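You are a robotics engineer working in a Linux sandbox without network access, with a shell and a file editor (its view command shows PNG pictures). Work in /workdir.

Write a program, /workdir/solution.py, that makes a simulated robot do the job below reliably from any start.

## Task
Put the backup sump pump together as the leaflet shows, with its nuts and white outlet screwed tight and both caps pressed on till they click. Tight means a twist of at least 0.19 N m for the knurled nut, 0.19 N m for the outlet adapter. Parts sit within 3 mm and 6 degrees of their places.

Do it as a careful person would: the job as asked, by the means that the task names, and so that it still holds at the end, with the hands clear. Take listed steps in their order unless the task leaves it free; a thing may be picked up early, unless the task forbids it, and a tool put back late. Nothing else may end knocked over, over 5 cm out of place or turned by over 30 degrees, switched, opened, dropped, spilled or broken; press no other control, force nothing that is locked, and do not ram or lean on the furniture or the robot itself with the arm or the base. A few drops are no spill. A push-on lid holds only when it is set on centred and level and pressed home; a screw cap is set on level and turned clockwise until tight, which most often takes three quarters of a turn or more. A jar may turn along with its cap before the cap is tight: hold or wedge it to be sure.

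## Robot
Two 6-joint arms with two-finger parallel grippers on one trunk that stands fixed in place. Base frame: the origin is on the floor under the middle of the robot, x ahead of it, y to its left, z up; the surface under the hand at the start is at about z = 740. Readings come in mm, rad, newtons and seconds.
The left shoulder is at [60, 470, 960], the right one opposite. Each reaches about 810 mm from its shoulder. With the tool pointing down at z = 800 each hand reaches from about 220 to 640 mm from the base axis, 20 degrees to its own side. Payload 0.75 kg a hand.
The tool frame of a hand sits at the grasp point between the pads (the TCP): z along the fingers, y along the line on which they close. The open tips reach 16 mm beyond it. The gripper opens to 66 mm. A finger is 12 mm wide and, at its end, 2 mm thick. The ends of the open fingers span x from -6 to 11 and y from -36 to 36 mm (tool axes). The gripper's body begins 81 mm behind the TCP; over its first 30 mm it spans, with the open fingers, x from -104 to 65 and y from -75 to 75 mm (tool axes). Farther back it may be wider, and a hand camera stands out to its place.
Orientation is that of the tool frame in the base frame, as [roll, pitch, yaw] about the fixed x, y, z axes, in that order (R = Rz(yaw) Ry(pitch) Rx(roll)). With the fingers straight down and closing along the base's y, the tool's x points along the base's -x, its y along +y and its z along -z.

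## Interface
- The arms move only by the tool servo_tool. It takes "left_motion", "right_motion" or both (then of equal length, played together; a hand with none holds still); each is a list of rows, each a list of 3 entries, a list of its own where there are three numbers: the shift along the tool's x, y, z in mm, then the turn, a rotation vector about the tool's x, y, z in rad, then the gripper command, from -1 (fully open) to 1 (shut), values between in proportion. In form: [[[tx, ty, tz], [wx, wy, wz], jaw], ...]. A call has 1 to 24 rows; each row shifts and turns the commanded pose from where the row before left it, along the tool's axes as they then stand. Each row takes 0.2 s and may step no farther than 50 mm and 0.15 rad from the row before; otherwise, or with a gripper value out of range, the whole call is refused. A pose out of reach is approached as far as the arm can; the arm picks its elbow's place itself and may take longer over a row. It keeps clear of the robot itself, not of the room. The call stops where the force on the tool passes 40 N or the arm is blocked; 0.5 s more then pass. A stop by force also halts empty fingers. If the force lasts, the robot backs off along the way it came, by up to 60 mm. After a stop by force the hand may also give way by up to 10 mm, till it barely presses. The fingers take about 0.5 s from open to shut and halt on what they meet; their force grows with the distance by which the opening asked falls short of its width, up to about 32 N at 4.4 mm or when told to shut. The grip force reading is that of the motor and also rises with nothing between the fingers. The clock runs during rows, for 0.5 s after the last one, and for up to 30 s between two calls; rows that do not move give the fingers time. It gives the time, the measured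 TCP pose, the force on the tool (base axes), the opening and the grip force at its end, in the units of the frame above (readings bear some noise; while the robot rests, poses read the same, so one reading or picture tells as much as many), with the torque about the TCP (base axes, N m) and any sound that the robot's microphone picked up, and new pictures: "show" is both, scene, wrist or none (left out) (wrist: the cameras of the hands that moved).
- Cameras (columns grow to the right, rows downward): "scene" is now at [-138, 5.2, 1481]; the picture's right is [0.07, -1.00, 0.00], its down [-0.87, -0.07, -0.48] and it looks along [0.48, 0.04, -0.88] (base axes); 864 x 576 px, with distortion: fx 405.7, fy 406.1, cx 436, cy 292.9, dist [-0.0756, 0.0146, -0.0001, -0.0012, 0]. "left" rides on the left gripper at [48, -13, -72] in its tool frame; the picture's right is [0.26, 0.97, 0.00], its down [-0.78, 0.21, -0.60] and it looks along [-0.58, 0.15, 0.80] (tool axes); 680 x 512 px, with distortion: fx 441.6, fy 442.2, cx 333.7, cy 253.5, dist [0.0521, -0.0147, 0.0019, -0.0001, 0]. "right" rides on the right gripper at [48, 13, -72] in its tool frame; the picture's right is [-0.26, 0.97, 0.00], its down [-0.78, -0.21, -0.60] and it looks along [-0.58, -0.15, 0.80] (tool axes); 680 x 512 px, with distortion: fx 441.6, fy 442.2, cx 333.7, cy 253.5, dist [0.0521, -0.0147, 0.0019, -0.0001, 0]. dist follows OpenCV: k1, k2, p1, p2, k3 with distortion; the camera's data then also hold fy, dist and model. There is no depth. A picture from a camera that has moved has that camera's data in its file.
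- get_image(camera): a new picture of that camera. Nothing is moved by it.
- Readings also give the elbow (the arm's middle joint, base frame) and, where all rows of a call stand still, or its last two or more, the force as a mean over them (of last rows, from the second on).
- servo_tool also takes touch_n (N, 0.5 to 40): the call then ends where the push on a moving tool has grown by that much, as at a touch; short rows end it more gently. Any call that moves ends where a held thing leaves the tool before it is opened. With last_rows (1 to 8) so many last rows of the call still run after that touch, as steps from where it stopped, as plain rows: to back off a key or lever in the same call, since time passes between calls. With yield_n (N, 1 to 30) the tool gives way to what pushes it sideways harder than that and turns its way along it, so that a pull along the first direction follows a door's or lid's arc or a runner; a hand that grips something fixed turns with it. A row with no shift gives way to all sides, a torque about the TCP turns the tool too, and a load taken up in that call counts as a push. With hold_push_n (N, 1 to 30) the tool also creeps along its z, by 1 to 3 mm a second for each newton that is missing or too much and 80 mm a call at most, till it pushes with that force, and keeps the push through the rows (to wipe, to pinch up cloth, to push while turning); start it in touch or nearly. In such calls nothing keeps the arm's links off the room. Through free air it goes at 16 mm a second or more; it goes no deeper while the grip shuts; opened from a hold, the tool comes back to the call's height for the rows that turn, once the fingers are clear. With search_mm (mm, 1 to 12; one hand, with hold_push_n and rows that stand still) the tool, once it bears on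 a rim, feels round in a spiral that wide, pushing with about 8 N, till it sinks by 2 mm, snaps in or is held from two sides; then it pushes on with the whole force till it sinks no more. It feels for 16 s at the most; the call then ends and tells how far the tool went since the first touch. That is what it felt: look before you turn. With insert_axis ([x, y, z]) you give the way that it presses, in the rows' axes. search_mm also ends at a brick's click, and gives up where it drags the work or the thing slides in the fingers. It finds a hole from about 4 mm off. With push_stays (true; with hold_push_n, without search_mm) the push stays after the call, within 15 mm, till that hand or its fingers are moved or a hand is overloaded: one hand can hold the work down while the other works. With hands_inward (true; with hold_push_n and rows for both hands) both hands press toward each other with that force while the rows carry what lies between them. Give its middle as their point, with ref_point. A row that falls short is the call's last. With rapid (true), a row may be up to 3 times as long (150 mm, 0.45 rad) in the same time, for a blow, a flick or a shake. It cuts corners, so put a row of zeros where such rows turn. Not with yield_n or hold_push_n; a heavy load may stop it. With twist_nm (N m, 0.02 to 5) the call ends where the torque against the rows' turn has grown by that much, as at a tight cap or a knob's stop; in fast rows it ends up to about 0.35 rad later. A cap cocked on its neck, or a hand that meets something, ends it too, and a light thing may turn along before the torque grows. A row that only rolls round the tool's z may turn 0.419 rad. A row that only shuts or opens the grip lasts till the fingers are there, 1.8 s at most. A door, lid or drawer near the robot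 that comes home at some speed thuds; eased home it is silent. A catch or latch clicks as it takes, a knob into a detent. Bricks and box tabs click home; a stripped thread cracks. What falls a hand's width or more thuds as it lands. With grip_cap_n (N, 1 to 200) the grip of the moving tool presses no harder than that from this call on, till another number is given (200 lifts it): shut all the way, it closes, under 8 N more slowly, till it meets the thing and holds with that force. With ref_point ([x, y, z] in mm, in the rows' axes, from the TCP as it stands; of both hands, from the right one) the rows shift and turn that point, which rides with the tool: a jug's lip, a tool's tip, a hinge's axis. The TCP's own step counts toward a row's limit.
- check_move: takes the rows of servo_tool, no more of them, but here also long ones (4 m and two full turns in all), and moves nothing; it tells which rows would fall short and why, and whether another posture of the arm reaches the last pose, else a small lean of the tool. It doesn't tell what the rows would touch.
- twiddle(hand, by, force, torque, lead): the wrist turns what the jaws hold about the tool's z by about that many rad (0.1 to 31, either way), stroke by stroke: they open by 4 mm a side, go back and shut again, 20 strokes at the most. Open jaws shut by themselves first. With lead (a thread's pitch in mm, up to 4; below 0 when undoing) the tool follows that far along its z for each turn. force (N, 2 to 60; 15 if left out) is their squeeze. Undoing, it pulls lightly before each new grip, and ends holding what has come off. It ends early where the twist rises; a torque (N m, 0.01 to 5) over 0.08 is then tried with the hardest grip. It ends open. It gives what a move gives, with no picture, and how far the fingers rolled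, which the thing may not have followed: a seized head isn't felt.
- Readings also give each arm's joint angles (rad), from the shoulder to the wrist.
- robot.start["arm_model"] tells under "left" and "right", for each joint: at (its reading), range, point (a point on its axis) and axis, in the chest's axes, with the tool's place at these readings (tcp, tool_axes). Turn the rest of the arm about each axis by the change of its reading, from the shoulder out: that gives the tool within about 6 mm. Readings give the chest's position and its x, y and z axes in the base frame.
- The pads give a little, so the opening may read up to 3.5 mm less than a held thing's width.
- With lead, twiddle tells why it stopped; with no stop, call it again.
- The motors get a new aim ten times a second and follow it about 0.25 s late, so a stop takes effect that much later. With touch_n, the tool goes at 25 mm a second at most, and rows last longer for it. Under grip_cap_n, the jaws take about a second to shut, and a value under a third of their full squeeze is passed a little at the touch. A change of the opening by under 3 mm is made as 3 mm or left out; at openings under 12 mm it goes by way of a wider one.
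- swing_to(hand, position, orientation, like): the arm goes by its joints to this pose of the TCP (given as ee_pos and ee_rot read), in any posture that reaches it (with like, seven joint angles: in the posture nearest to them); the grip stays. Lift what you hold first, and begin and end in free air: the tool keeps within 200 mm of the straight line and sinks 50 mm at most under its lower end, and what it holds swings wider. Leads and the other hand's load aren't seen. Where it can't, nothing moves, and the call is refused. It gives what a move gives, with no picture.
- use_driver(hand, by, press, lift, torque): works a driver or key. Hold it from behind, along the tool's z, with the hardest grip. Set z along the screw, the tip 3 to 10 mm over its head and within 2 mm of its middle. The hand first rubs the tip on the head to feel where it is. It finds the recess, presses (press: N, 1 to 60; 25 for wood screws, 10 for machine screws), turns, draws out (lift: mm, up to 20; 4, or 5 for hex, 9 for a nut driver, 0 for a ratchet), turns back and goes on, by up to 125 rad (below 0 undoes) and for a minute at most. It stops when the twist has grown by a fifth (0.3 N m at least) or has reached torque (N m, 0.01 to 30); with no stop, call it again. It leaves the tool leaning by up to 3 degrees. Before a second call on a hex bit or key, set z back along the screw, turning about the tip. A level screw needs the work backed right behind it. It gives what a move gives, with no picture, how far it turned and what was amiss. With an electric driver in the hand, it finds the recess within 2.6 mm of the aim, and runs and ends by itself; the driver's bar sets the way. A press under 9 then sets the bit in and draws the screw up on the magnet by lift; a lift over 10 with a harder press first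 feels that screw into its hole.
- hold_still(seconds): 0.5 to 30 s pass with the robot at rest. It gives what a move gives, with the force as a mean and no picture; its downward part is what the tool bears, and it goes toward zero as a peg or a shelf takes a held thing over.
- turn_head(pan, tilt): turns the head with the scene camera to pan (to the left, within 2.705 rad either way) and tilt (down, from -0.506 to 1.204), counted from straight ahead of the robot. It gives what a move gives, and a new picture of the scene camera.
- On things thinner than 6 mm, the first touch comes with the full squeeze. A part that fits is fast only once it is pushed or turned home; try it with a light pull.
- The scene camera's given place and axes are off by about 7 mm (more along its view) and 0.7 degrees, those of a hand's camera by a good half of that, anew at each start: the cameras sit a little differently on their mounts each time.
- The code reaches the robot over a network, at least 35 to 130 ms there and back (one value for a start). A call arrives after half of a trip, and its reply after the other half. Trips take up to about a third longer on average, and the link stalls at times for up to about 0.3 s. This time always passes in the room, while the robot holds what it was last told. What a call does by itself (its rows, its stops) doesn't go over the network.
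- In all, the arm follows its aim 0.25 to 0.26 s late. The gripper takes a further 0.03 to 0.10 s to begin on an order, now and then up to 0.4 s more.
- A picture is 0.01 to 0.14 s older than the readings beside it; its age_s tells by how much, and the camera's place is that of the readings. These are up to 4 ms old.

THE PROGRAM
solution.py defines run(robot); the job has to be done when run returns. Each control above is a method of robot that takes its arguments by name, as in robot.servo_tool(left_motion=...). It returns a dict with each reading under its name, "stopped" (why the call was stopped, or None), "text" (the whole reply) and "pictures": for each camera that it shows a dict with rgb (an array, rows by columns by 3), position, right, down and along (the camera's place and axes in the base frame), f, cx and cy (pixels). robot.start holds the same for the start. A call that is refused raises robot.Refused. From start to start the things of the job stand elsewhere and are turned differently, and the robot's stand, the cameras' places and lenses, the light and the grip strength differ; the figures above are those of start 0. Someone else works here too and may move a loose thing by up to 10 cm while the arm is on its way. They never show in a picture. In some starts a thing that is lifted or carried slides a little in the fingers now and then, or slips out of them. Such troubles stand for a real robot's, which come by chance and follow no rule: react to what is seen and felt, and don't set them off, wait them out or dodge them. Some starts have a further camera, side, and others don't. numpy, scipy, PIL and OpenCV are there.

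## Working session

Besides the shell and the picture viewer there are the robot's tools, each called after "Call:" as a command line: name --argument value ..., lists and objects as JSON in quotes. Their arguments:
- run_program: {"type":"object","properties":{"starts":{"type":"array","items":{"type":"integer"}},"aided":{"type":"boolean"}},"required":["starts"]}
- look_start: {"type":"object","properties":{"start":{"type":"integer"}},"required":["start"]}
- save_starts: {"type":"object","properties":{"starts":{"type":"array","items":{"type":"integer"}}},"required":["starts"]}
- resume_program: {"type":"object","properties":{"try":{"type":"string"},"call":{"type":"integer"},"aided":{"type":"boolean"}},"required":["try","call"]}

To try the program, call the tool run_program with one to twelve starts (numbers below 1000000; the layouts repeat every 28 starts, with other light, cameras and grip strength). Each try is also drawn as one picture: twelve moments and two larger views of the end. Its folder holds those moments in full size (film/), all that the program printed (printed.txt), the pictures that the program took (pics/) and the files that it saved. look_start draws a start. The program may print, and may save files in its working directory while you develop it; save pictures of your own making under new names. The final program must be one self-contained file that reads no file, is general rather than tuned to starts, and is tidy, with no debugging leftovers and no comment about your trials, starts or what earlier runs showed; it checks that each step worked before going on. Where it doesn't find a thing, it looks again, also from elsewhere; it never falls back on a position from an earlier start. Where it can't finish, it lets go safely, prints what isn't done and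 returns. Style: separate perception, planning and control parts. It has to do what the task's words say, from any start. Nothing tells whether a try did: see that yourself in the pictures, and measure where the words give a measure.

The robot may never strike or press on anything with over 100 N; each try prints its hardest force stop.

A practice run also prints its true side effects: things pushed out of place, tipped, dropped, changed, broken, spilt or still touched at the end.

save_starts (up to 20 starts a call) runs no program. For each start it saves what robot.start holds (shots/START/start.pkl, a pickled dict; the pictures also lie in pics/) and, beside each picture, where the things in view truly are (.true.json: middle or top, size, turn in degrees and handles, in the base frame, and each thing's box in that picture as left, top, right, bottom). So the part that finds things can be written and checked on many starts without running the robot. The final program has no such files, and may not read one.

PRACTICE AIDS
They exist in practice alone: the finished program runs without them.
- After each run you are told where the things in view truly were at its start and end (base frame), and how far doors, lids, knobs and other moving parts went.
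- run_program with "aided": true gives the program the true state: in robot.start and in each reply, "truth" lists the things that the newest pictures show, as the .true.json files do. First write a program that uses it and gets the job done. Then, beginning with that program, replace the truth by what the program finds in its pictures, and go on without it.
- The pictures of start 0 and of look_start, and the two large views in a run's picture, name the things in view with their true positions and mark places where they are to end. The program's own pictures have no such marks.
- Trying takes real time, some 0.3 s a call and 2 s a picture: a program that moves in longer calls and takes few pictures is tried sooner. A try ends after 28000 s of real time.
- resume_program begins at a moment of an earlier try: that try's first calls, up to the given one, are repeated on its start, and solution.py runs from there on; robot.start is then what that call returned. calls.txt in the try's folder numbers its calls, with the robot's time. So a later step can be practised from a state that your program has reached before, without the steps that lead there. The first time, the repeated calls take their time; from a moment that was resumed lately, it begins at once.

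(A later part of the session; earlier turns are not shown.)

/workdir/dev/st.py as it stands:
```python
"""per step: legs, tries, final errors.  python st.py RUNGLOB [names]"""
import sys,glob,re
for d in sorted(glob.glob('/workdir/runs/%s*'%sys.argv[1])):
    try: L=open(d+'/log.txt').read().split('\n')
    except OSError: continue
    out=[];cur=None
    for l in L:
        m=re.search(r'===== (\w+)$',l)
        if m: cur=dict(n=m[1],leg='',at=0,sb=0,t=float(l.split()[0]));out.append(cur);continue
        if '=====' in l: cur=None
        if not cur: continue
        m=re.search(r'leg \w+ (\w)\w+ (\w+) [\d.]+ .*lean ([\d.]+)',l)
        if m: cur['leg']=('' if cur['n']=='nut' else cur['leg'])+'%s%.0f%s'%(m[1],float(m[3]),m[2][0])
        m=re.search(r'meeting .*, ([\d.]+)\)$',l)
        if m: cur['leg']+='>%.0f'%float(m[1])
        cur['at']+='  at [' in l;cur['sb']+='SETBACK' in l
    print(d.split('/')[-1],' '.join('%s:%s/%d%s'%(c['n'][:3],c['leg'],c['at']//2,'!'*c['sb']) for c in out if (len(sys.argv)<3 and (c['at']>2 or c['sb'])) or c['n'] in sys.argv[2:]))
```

```bash
cd /workdir/dev; python st.py '048' | cut -c1-220; for s in 11 12 13 14 15 16 17 19; do echo "== $s"; W=150 ./lg 048_start$s | grep -E "SETBACK|HEARD|GIVEN|lost| stop " | cut -c1-130; done
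```

```text
048_start11 nut:l0g/2 ada:r41g/3! ris:l27g/2
048_start12 sha:r41g/2
048_start13 rod:r27g/2 cap:l0g/0!
048_start14 mot:l27g/0! nut:l27g/0! nut:r10g/0!
048_start15 sha:r41g/2 imp:l0g/0! rod:r75h>0/2
048_start16 mot:l27gl0gl0gr15g/4 nut:l0g/2 cap:l41g/1!
048_start17 rin:l0g/0! rin:l0g/0! nut:r19g/0! sto:r0bl0g/2
048_start19 nut:l0g/4 ris:r10g/2
== 11
  84.6     pic 16 right seen float nut poppet riser nut rod shaft stop nut housing rack | miss
 177.3     pic 28 right seen bumper rod adapter shaft stop rack | miss
 203.4     pic 33 left seen float bumper rod shaft stop rack | miss
 845.9   stop ["left joints allow a turn about the tool's z of: [2.967, -2.967]", 'chest position: [0.0, -0.0, 960.1]', 'chest axe
 959.3 SETBACK the adapter is not seen where it should be
 978.9     pic 167 left seen float nut motor riser nut rod adapter stop housing rack | miss
1061.0     pic 176 left seen float bumper riser rod stop rack | miss
1062.5     pic 177 left seen float bumper riser rod stop rack | miss
1064.5     pic 178 left seen float bumper riser rod stop rack | miss
1120.2     pic 191 right seen stop rod | miss
1397.6   HEARD heard: snap
1402.7 leg stop right bench 5.83 goal [ 0. inf] lean 0.0
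1423.3     pic 246 right seen stop rack | miss
1425.1     pic 247 right seen stop rack | miss
1426.7     pic 248 right seen stop | miss
1430.1   shut stop 19.9 32.9
1431.9     pic 249 right seen stop rack | miss
1439.9     pic 250 right seen stop | miss
1445.3     pic 251 right seen stop housing | miss
1445.3 leg stop left goal 0.22 goal [ 0. inf] lean 0.0
1466.7     pic 252 left seen stop housing | miss
1468.3     pic 253 left seen stop | miss
1470.0     pic 254 left seen stop | miss
1473.5   shut stop 19.6 32.8
1475.2     pic 255 left seen stop | miss
1482.7     pic 256 left seen float motor cap rod housing stop | miss
1484.7     pic 257 left seen float motor rod housing stop | miss
1486.4     pic 258 left seen float motor rod stop housing | miss
1489.9     pic 259 left seen float motor rod stop housing | miss
1489.9    TRUE float stop in housing [-117.4    2.1  135. ] foot [875.0, 894.0] tilt 0 yaw -49.0
1491.3     pic 260 left seen float motor rod stop housing | miss
1491.3    TRUE float stop in housing [-116.4    2.4  134. ] foot [874.0, 893.0] tilt 0 yaw -49.0
1496.5   HEARD heard: snap
1500.0     pic 261 left seen float motor rod stop housing | miss
1500.0    TRUE float stop in housing [-116.8    0.2  133. ] foot [873.0, 892.0] tilt 0 yaw -49.0
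1501.7 [real 2060] CHECKPOINT fit stop call 662 1501.7_2724_-3706
== 12
  89.0     pic 11 left seen nut motor riser nut cap stop float nut ring housing | miss
  89.0     pic 12 left seen housing cap stop motor | miss
  89.0     pic 14 left seen nut poppet riser adapter stop nut float housing | miss
  89.0     pic 15 left seen impeller motor nut cap stop ring housing | miss
  89.0     pic 16 right seen nut bumper nut riser rod adapter stop shaft float nut ring housing rack | miss
  89.0     pic 19 right seen nut impeller stop float ring housing | miss
 137.5     pic 24 left seen housing stop nut | miss
 139.5     pic 25 left seen housing stop ring nut | miss
 141.9     pic 26 left seen housing stop ring nut | miss
 148.2     pic 27 left seen housing stop nut | miss
 162.5     pic 30 left seen housing stop | miss
 164.3     pic 31 left seen housing stop | miss
 166.1     pic 32 left seen stop housing | miss
 167.3   shut stop 19.6 33.0
 169.2     pic 33 left seen housing stop | miss
 172.1     pic 34 left seen stop float | miss
 177.2     pic 35 left seen housing stop float | miss
 192.6   stop stopped in row 8 (left hand): the force on the tool passed its limit at 40 N (the readings are from after the  F [-2
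 420.4     pic 87 left seen motor nut stop float housing | miss
 422.4     pic 88 left seen float housing stop nut | miss
 424.1     pic 89 left seen housing stop nut | miss
 431.2     pic 91 left seen housing nut stop motor | miss
 432.9     pic 92 left seen housing nut stop motor | miss
 434.5     pic 93 left seen housing nut stop motor | miss
 436.3     pic 94 left seen housing nut stop motor | miss
 439.3     pic 95 left seen housing nut stop motor | miss
 823.8     pic 125 right seen housing stop nut | miss
 828.1     pic 126 right seen housing stop nut | miss
 849.5     pic 127 left seen riser stop nut float housing | miss
 851.3     pic 128 left seen float stop nut | miss
 852.9     pic 129 left seen float stop nut | miss
 857.5     pic 130 left seen float stop housing nut | miss
1159.3     pic 167 left seen poppet stop float housing rack | miss
1160.9     pic 168 left seen housing stop poppet float | miss
1162.5     pic 169 left seen stop poppet float | miss
1166.3     pic 170 left seen poppet stop float housing rack | miss
1228.1     pic 182 right seen motor adapter stop float housing | miss
1250.3     pic 183 left seen riser adapter stop float housing rack | miss
1252.0     pic 184 left seen riser adapter stop float housing | miss
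1254.6     pic 185 left seen adapter stop float | miss
1259.0     pic 186 left seen riser adapter stop float housing | miss
1378.2     pic 204 right seen nut motor riser stop housing | miss
1397.9     pic 205 left seen riser stop float housing rack | miss
1399.6     pic 206 left seen housing stop float riser | miss
1401.9     pic 207 left seen stop float riser | miss
1404.9     pic 208 left seen float stop housing riser | miss
1525.2     pic 237 right seen motor adapter stop float housing | miss
1597.2   HEARD heard: snap
1602.5 leg stop right goal 2.14 goal [0.6 0.6] lean 19.0
1620.4     pic 255 right seen motor nut adapter stop housing | miss
1622.5     pic 256 right seen adapter housing stop motor | miss
1624.7     pic 257 right seen housing stop motor | miss
1628.4   shut stop 19.4 32.8
1630.4     pic 258 right seen motor nut adapter stop housing | miss
1635.2     pic 259 right seen motor cap adapter stop housing | miss
1637.2     pic 260 right seen motor cap rod stop float housing | miss
1638.9     pic 261 right seen motor cap rod stop float housing | miss
1641.9     pic 262 right seen motor rod stop float housing | miss
1641.9    TRUE float stop in housing [-115.6    0.7  135.5] foot [875.0, 894.0] tilt 1 yaw 82.0
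1643.5     pic 263 right seen motor rod stop float housing | miss
1643.5    TRUE float stop in housing [-115.7   -0.3  134.5] foot [874.0, 893.0] tilt 1 yaw 82.0
1647.7   HEARD heard: snap
1651.3     pic 264 right seen motor cap rod stop float housing | miss
1651.3    TRUE float stop in housing [-115.7   -0.3  133. ] foot [873.0, 892.0] tilt 0 yaw 82.0
1653.0 [real 2046] CHECKPOINT fit stop call 696 1653.0_3669_-88
== 13
  89.7     pic 14 left seen bumper nut riser adapter housing stop | miss
  89.7     pic 16 right seen nut bumper nut riser poppet adapter nut housing stop | miss
  89.7     pic 20 right seen bumper nut stop poppet rod adapter shaft housing rack | miss
 219.0     pic 38 left seen bumper nut riser housing stop | miss
 221.0     pic 39 left seen bumper nut riser housing stop | miss
 223.4     pic 40 left seen bumper nut riser housing stop | miss
 230.6     pic 41 left seen housing bumper nut stop | miss
 239.6     pic 42 left seen bumper nut adapter housing stop | miss
1379.9     pic 210 right seen bumper stop | miss poppet2
1381.7     pic 211 right seen bumper stop | miss poppet2
1386.3     pic 213 right seen bumper stop | miss poppet2
1477.0 SETBACK the cap is not seen where it should be
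1488.7 lost cap
1549.4   HEARD heard: snap
1555.2 leg stop right goal 3.07 goal [0.  0.8] lean 30.0
1574.6     pic 244 right seen stop | miss poppet2
1576.4     pic 245 right seen stop | miss poppet2
1578.2     pic 246 right seen stop | miss poppet2
1581.0   shut stop 19.2 26.0
1582.8     pic 247 right seen stop | miss poppet2
1595.6     pic 248 right seen float rod nut housing stop motor | miss poppet2
1597.5     pic 249 right seen float rod housing stop motor | miss poppet2
1599.2     pic 250 right seen float rod housing stop motor | miss poppet2
1603.6     pic 251 right seen float rod housing stop motor | miss poppet2
1603.6    TRUE float stop in housing [-116.1   -1.5  134.5] foot [874.0, 893.0] tilt 1 yaw 117.0
1605.1     pic 252 right seen float rod housing stop motor | miss poppet2
1605.1    TRUE float stop in housing [-116.9   -0.8  134.5] foot [874.0, 894.0] tilt 1 yaw 117.0
1608.0   HEARD heard: snap
1611.4     pic 253 right seen float rod housing stop motor | miss poppet2
1611.4    TRUE float stop in housing [-116.9   -0.8  133. ] foot [873.0, 892.0] tilt 0 yaw 116.0
1613.1 [real 2096] CHECKPOINT fit stop call 679 1613.1_3776_1271
== 14
  88.9     pic 13 left seen poppet motor riser nut adapter stop housing | miss
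  88.9     pic 14 left seen nut poppet nut adapter stop nut housing | miss
  88.9     pic 16 right seen float bumper motor riser nut poppet rod adapter shaft stop nut ring housing rack | miss
  88.9     pic 17 right seen float poppet riser shaft stop housing rack | miss rod1
  88.9     pic 18 right seen poppet motor riser shaft stop ring housing rack | miss rod1
  88.9     pic 20 right seen float nut bumper poppet riser nut adapter shaft stop nut housing rack | miss
 160.7   stop stopped in row 8 (left hand): the force on the tool passed its limit at 40 N (the readings are from after the  F [-4
 327.5 SETBACK the motor is not seen where it should be
 339.6 lost motor
 339.6     pic 62 left seen float impeller riser poppet motor cap shaft stop nut ring housing rack | miss
 402.1     pic 74 left seen housing stop nut nut | miss
 565.6   stop stopped in row 6 (left hand): the held thing left the tool; the commanded pose is now the measured one F [2.7, -4.2,
 566.5 SETBACK the nut is not in the hand
 577.4     pic 93 left seen float nut poppet riser nut motor rod adapter stop housing rack | miss
 608.6     pic 95 left seen float nut nut motor rod adapter stop housing rack | miss
 788.9     pic 112 right seen float nut riser rod stop rack | miss
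 790.8     pic 113 right seen float nut riser rod stop rack | miss
 792.4     pic 114 right seen float nut riser rod stop rack | miss
 795.5     pic 115 right seen rack stop nut riser | miss
 799.0   stop stopped in row 11 (right hand): the held thing left the tool; the commanded pose is now the measured one F [1.5, 0.8
 799.8 SETBACK the right arm was stopped on its way
 820.7     pic 116 left seen float motor poppet nut rod adapter stop nut housing rack | miss
 859.5     pic 118 left seen float motor riser poppet rod adapter stop nut housing rack | miss
 868.1     pic 119 left seen float bumper motor riser poppet nut rod stop housing rack | miss
 914.3     pic 121 left seen float riser rod adapter stop housing rack | miss
 959.1     pic 126 left seen bumper nut motor stop housing | miss
 967.5     pic 127 left seen float motor poppet nut rod adapter stop nut housing rack | miss
1006.8     pic 129 left seen float motor riser poppet rod adapter stop nut housing rack | miss
1015.1     pic 130 left seen float bumper motor riser poppet nut rod stop housing rack | miss
1076.2     pic 134 left seen float riser rod adapter stop housing rack | miss
1116.3     pic 139 right seen bumper nut poppet motor stop housing | miss
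1124.6     pic 140 right seen motor poppet riser nut cap adapter stop nut housing rack | miss
1145.3     pic 142 right seen motor riser poppet nut cap adapter stop nut housing rack | miss
1164.7     pic 144 right seen float poppet motor nut adapter stop nut housing rack | miss
1183.5     pic 146 right seen bumper motor riser poppet cap rod adapter stop nut housing rack | miss
1245.5     pic 152 left seen float motor riser poppet rod adapter stop nut housing rack | miss
1261.3 GIVEN UP not found: nut
== 15
  86.7     pic 13 left seen adapter housing stop riser | miss
  86.7     pic 16 right seen bumper nut poppet riser nut adapter stop float nut housing | miss
  86.7     pic 17 right seen riser rod stop shaft float rack | miss
  86.7     pic 18 right seen riser stop ring housing rack | miss
  86.7     pic 20 right seen bumper poppet riser adapter stop shaft float housing rack | miss rod1
 196.1     pic 38 left seen housing stop nut riser | miss rod1
 206.0     pic 40 left seen housing bumper stop poppet | miss rod1
 207.6     pic 41 left seen housing bumper stop | miss rod1
 306.0   stop stopped in row 4 (left hand): the held thing left the tool; the commanded pose is now the measured one F [-3.6, -0.7
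 306.7 SETBACK the left arm was stopped on its way
 743.9     pic 135 left seen nut poppet motor adapter stop housing | miss rod1
 959.4     pic 161 right seen adapter stop poppet | miss rod1
 967.1     pic 164 right seen adapter stop poppet | miss rod1
1210.7     pic 202 left seen riser rod adapter stop housing rack | miss
1212.2     pic 203 left seen riser rod adapter stop housing rack | miss
1214.4     pic 204 left seen bumper riser rod adapter stop housing rack | miss
1223.7     pic 205 left seen bumper riser rod adapter stop housing rack | miss
1257.5     pic 215 left seen bumper stop float housing rack | miss
1259.3     pic 216 left seen bumper stop float housing rack | miss
1260.8     pic 217 left seen stop bumper rack float | miss
1263.7     pic 218 left seen stop bumper rack | miss
1352.8     pic 231 left seen housing rack stop float | miss
1354.6     pic 232 left seen stop float | miss
1360.2     pic 234 left seen stop float | miss
1421.2   HEARD heard: snap
1426.4 leg stop right bench 5.81 goal [ 0. inf] lean 0.0
1446.1     pic 251 right seen stop rack | miss
1447.9     pic 252 right seen stop rack | miss
1449.7     pic 253 right seen stop rack | miss
1451.6   shut stop 19.2 32.9
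1453.3     pic 254 right seen stop rack | miss
1459.9     pic 255 right seen stop housing | miss
1465.4     pic 256 right seen stop housing | miss
1465.4 leg stop left goal 0.12 goal [ 0. inf] lean 0.0
1486.6     pic 257 left seen stop housing | miss
1488.3     pic 258 left seen stop | miss
1491.6     pic 259 left seen stop | miss
1493.5   shut stop 19.6 33.0
1495.3     pic 260 left seen stop | miss
1501.8     pic 261 left seen motor nut rod stop float housing | miss
1503.7     pic 262 left seen motor nut rod stop float housing | miss
1505.5     pic 263 left seen motor nut rod stop float housing | miss
1508.9     pic 264 left seen motor nut rod stop float housing | miss
1508.9    TRUE float stop in housing [-117.8   -1.1  134.5] foot [874.0, 894.0] tilt 1 yaw 6.0
1510.4     pic 265 left seen motor nut rod stop float housing | miss
1510.4    TRUE float stop in housing [-116.7   -0.2  134.5] foot [874.0, 893.0] tilt 1 yaw 6.0
1516.7   HEARD heard: snap
1520.3     pic 266 left seen motor nut rod stop float housing | miss
1520.3    TRUE float stop in housing [-115.7   -0.3  133. ] foot [873.0, 892.0] tilt 0 yaw 6.0
1522.0 [real 2005] CHECKPOINT fit stop call 677 1522.0_2487_-3747
== 16
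  87.0     pic 11 left seen nut motor nut stop nut ring housing | miss
  87.0     pic 12 left seen motor cap housing ring stop | miss
  87.0     pic 13 left seen nut housing stop motor | miss
  87.0     pic 14 left seen float nut stop nut housing | miss
  87.0     pic 16 right seen float nut nut motor riser impeller cap poppet stop nut ring housing | miss
  87.0     pic 17 right seen poppet riser cap rod shaft stop nut housing rack | miss
  87.0     pic 18 right seen motor impeller cap stop ring housing | miss
  87.0     pic 19 right seen nut impeller motor stop nut ring housing | miss
  87.0     pic 20 right seen nut poppet riser shaft stop nut housing rack | miss
 163.7     pic 28 right seen stop nut housing | miss
 168.3     pic 29 right seen stop nut housing | miss
 186.2     pic 30 left seen ring housing stop nut | miss
 188.1     pic 31 left seen ring stop nut housing | miss
 189.8     pic 32 left seen stop nut | miss
 206.7     pic 36 left seen poppet riser stop nut housing rack | miss
 208.7     pic 37 left seen housing stop nut riser | miss
 213.5     pic 39 left seen poppet riser stop nut housing rack | miss
 234.5     pic 42 left seen stop housing | miss
 236.3     pic 43 left seen stop housing | miss
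 238.2     pic 44 left seen stop housing | miss
 239.5   shut stop 19.7 32.1
 241.3     pic 45 left seen stop housing | miss
 252.3     pic 46 left seen ring stop | miss
 256.7     pic 47 left seen ring stop | miss
 288.1     pic 51 right seen nut impeller motor stop nut ring housing | miss
 295.7     pic 52 right seen nut motor stop ring housing | miss impeller1
 303.4     pic 53 right seen nut impeller stop ring housing | miss
 335.9   stop stopped in row 8 (left hand): the force on the tool passed its limit at 40 N (the readings are from after the  F [-2
 401.1 SETBACK the housing is not seen where it should be
 413.5     pic 68 right seen float nut motor riser nut stop ring housing rack | miss
 423.0     pic 69 right seen nut impeller motor riser nut stop nut ring housing | miss
 440.8 SETBACK the housing is not seen where it should be
 448.0     pic 74 right seen nut riser stop housing rack | miss
 457.8     pic 75 right seen nut impeller motor riser nut stop nut ring housing | miss
 521.7     pic 84 right seen motor shaft stop nut ring housing | miss
 523.4     pic 85 right seen motor shaft stop nut ring housing | miss
 731.6     pic 135 left seen nut motor stop nut housing | miss
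 733.4     pic 136 left seen nut motor stop nut housing | miss
 734.9     pic 137 left seen nut motor stop nut housing | miss
 737.5     pic 138 left seen housing stop nut motor | miss
 739.9     pic 139 left seen nut motor stop nut housing | miss
1510.7     pic 241 right seen cap stop rod | miss
1512.3     pic 242 right seen stop rod | miss
1513.7     pic 243 right seen stop rod | miss
1516.2     pic 244 right seen stop rod | miss
1517.9     pic 245 right seen stop rod | miss
1520.7     pic 246 right seen stop rod housing | miss
1551.2     pic 251 right seen stop rod bumper housing | miss
1552.9     pic 252 right seen stop rod bumper housing | miss
1554.5     pic 253 right seen stop rod bumper housing | miss
1558.9     pic 254 right seen stop rod bumper housing | miss
1563.5     pic 255 right seen housing rod bumper stop | miss
1566.2     pic 256 right seen housing rod bumper stop | miss
1660.4 SETBACK the cap is not seen where it should be
1721.3   HEARD heard: snap
1726.7 leg stop left goal 1.25 goal [0.  0.6] lean 15.0
1738.7     pic 283 left seen stop | miss
1740.5     pic 284 left seen stop | miss
1742.3     pic 285 left seen stop | miss
1743.5   shut stop 20.0 31.9
1745.4     pic 286 left seen stop float rod housing | miss
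1752.8     pic 287 left seen float nut motor rod stop housing | miss
1754.8     pic 288 left seen float nut motor rod stop housing | miss
1756.6     pic 289 left seen float nut motor rod stop housing | miss
1758.7     pic 290 left seen float nut motor rod stop housing | miss
1758.7    TRUE float stop in housing [-116.1   -0.3  134. ] foot [874.0, 893.0] tilt 0 yaw -17.0
1760.3     pic 291 left seen float nut motor rod stop housing | miss
1760.3    TRUE float stop in housing [-116.1   -0.3  134. ] foot [874.0, 893.0] tilt 0 yaw -17.0
1764.5   HEARD heard: snap
1768.2     pic 292 left seen float motor cap rod stop housing | miss
1768.2    TRUE float stop in housing [-116.1   -0.3  133. ] foot [873.0, 892.0] tilt 0 yaw -17.0
1769.8 [real 2155] CHECKPOINT fit stop call 728 1769.8_911_-3837
== 17
  87.3     pic 13 left seen bumper adapter housing stop motor | miss
  87.3     pic 14 left seen poppet riser adapter housing stop | miss
  87.3     pic 16 right seen float bumper poppet riser nut adapter housing stop | miss
  87.3     pic 20 right seen float bumper stop nut riser poppet adapter shaft housing rack | miss rod1
 293.6   stop stopped in row 9 (left hand): the held thing left the tool; the commanded pose is now the measured one F [0.1, -1.0,
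 294.4 SETBACK the left arm was stopped on its way
 352.1   stop stopped in row 6 (left hand): the held thing left the tool; the commanded pose is now the measured one F [-2.9, 0.4,
 352.9 SETBACK the ring is not in the hand
 369.2     pic 62 left seen float bumper impeller riser poppet rod adapter shaft nut rack ring housing stop motor | miss
 769.1   stop stopped in row 6 (right hand): the held thing left the tool; the commanded pose is now the measured one F [1.9, 1.8,
 770.0 SETBACK the nut is not in the hand
 784.0     pic 118 right seen float bumper poppet riser nut rod adapter rack housing stop motor | miss
 793.8     pic 119 right seen nut float stop rack | miss
 801.2     pic 120 right seen float bumper stop poppet riser nut rod adapter rack | miss
 812.8     pic 121 right seen bumper stop nut poppet rod rack | miss
 814.8     pic 122 right seen bumper stop nut rod rack | miss
 838.0     pic 127 right seen stop nut | miss
1417.5     pic 222 right seen adapter housing bumper stop | miss
1421.7     pic 223 right seen housing float bumper stop | miss
1526.1     pic 239 right seen housing float stop rack | miss
1545.0     pic 240 left seen float stop rack | miss
1546.7     pic 241 left seen float stop rack | miss
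1631.2   HEARD heard: snap
1636.6 leg stop right bench 5.93 goal [ 0. inf] lean 0.0
1655.3     pic 260 right seen rack stop | miss
1657.1     pic 261 right seen rack stop | miss
1658.9     pic 262 right seen stop | miss
1661.7   shut stop 19.7 32.7
1663.5     pic 263 right seen rack stop | miss
1671.5     pic 264 right seen stop | miss
1676.0     pic 265 right seen housing stop | miss
1676.0 leg stop left goal 0.28 goal [ 0. inf] lean 0.0
1697.2     pic 266 left seen housing nut stop | miss
1699.2     pic 267 left seen housing stop | miss
1701.1     pic 268 left seen housing stop | miss
1702.3   shut stop 19.7 33.1
1704.1     pic 269 left seen housing stop | miss
1710.0     pic 270 left seen float rod nut housing stop motor | miss
1711.9     pic 271 left seen float rod nut housing stop motor | miss
1713.7     pic 272 left seen float rod nut housing stop motor | miss
1718.2     pic 273 left seen float rod housing stop motor | miss
1718.2    TRUE float stop in housing [-112.9    4.2  142.5] foot [882.0, 902.0] tilt 2 yaw -37.0
1720.0     pic 274 left seen float rod housing stop motor | miss
1721.7     pic 275 left seen float rod housing stop motor | miss
1726.3     pic 276 left seen float rod nut housing stop motor | miss
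1726.3    TRUE float stop in housing [-116.     2.3  134. ] foot [874.0, 893.0] tilt 0 yaw -37.0
1728.0     pic 277 left seen float rod housing stop motor | miss
1728.0    TRUE float stop in housing [-112.9    5.2  134. ] foot [874.0, 894.0] tilt 0 yaw -38.0
1732.6   HEARD heard: snap
1736.5     pic 278 left seen float rod housing stop motor | miss
1736.5    TRUE float stop in housing [-116.1    0.3  133. ] foot [873.0, 892.0] tilt 0 yaw -38.0
1738.1 [real 2105] CHECKPOINT fit stop call 747 1738.1_2023_-3695
== 19
  88.3     pic 11 left seen float nut nut nut ring housing stop motor | miss
  88.3     pic 14 left seen float nut poppet housing stop | miss
  88.3     pic 15 left seen impeller nut nut ring housing stop motor | miss
  88.3     pic 16 right seen float nut bumper poppet riser nut housing stop | miss
  88.3     pic 19 right seen bumper impeller nut cap nut ring housing stop motor | miss
  88.3     pic 20 right seen float nut bumper poppet riser rod adapter shaft rack housing stop | miss
 164.8     pic 28 left seen housing stop | miss
 187.2     pic 29 right seen impeller nut nut ring housing stop | miss
 189.1     pic 30 right seen impeller nut nut ring housing stop | miss
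 191.5     pic 31 right seen ring housing stop nut | miss impeller1
 197.2   stop stopped in row 7 (right hand): the force on the tool passed its limit at 40 N (the readings are from after the F [3.
 200.5     pic 32 right seen ring housing stop nut | miss impeller1
1044.1     pic 167 right seen nut poppet housing stop motor | miss
1405.0     pic 232 right seen float nut housing stop motor | miss
1410.3     pic 233 right seen float nut housing stop motor | miss
1498.4   HEARD heard: snap
1503.9 leg stop left goal 0.3 goal [ 0. inf] lean 0.0
1508.1     pic 254 left seen housing stop | miss
1510.0     pic 255 left seen stop | miss
1512.0     pic 256 left seen housing stop | miss
1514.1   shut stop 19.5 26.0
1515.9     pic 257 left seen housing stop | miss
1521.5     pic 258 left seen float rod nut housing stop motor | miss
1523.5     pic 259 left seen float rod nut housing stop motor | miss
1525.2     pic 260 left seen float rod nut housing stop | miss
1527.5     pic 261 left seen float rod nut housing stop | miss
1527.5    TRUE float stop in housing [-116.3    0.5  134. ] foot [874.0, 893.0] tilt 0 yaw 124.0
1529.0     pic 262 left seen float rod nut housing stop | miss
1529.0    TRUE float stop in housing [-115.3    0.5  134. ] foot [874.0, 893.0] tilt 0 yaw 124.0
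1534.7   HEARD heard: snap
1538.5     pic 263 left seen float rod nut housing stop motor | miss
1538.5    TRUE float stop in housing [-116.3    0.5  133. ] foot [873.0, 892.0] tilt 0 yaw 124.0
1540.3 [real 2025] CHECKPOINT fit stop call 672 1540.3_2068_-3606
```

```bash
cd /workdir/dev; W=150 ./lg 048_start14 | sed -n '/===== nut/,$p' | grep -v -E "stroke|TRUE|search \[" | tail -75 | head -62
```

```text
 651.2     pic 105 left seen housing nut motor | miss
 653.5     pic 106 left seen housing nut motor | miss
 653.5   settle [-1.3  0.8 -0.6]
 654.8   settle [-0.6 -0.8  0.9]
 655.6   settle [ 0.8  0.5 -0.2]
 676.0     pic 107 left seen housing nut motor | miss
 695.5     pic 108 left seen housing nut motor | miss
 715.4     pic 109 left seen housing nut motor | miss
 735.6     pic 110 left seen housing nut motor | miss
 769.2     pic 111 left seen housing nut motor | miss
 771.8 [real 982] CHECKPOINT fit nut call 311 771.8_1323_-3788
 771.8 [real 982] ===== nut
 771.8 leg nut right goal 0.93 goal [0.  0.4] lean 10.0
 788.9     pic 112 right seen float nut riser rod stop rack | miss
 790.8     pic 113 right seen float nut riser rod stop rack | miss
 790.8   settle [ 2.  -0.4  0.1]
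 792.4     pic 114 right seen float nut riser rod stop rack | miss
 792.4   settle [-0.5  0.5 -0.4]
 793.7   shut nut 23.8 30.1
 795.5     pic 115 right seen rack stop nut riser | miss
 795.5   in hand [-0.3 -0.1 -0.  -0.  -1.7 -0.1]
 799.0   stop stopped in row 11 (right hand): the held thing left the tool; the commanded pose is now the measured one F [1.5, 0.8, 1.3] M [0.02, 0.09
 799.8   anchor None [ 0.2 -0.   0.  -0.1 -0.   0.1] F [1.4, 0.8, -0.8] M [0.07, 0.02, -0.03]
 799.8 SETBACK the right arm was stopped on its way
 803.6   anchor None [ 0.1  0.  -0.1 -0.  -0.1  0. ] F [8.6, 7.1, 0.5] M [-0.06, 0.2, -0.02]
 820.7     pic 116 left seen float motor poppet nut rod adapter stop nut housing rack | miss
 840.2     pic 117 right seen housing nut poppet motor | miss
 840.2   inspected nut False
 859.5     pic 118 left seen float motor riser poppet rod adapter stop nut housing rack | miss
 868.1     pic 119 left seen float bumper motor riser poppet nut rod stop housing rack | miss
 891.0     pic 120 right seen cap nut poppet | miss
 891.0   inspected nut False
 914.3     pic 121 left seen float riser rod adapter stop housing rack | miss
 921.3     pic 122 left seen cap nut housing | miss
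 929.2     pic 123 left seen nut | miss
 929.2   inspected nut False
 938.9     pic 124 left seen cap | miss
 947.5     pic 125 left seen cap | miss
 959.1     pic 126 left seen bumper nut motor stop housing | miss
 967.5     pic 127 left seen float motor poppet nut rod adapter stop nut housing rack | miss
 987.0     pic 128 right seen housing nut poppet motor | miss
 987.0   inspected nut False
1006.8     pic 129 left seen float motor riser poppet rod adapter stop nut housing rack | miss
1015.1     pic 130 left seen float bumper motor riser poppet nut rod stop housing rack | miss
1037.0     pic 131 right seen nut poppet | miss
1037.0   inspected nut False
1057.1     pic 132 left seen cap nut | miss
1065.3     pic 133 left seen nut | miss
1065.3   inspected nut False
1076.2     pic 134 left seen float riser rod adapter stop housing rack | miss
1085.8     pic 135 left seen cap | miss
1092.6     pic 136 left seen bumper nut motor nut housing | miss
1100.2     pic 137 right seen float riser rod adapter rack | miss
1107.7     pic 138 right seen float rod riser | miss
1116.3     pic 139 right seen bumper nut poppet motor stop housing | miss
1124.6     pic 140 right seen motor poppet riser nut cap adapter stop nut housing rack | miss
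1135.9     pic 141 right seen poppet riser nut housing rack | miss
1135.9   inspected nut False
1145.3     pic 142 right seen motor riser poppet nut cap adapter stop nut housing rack | miss
1155.0     pic 143 right seen nut poppet | miss
1155.0   inspected nut False
1164.7     pic 144 right seen float poppet motor nut adapter stop nut housing rack | miss
```

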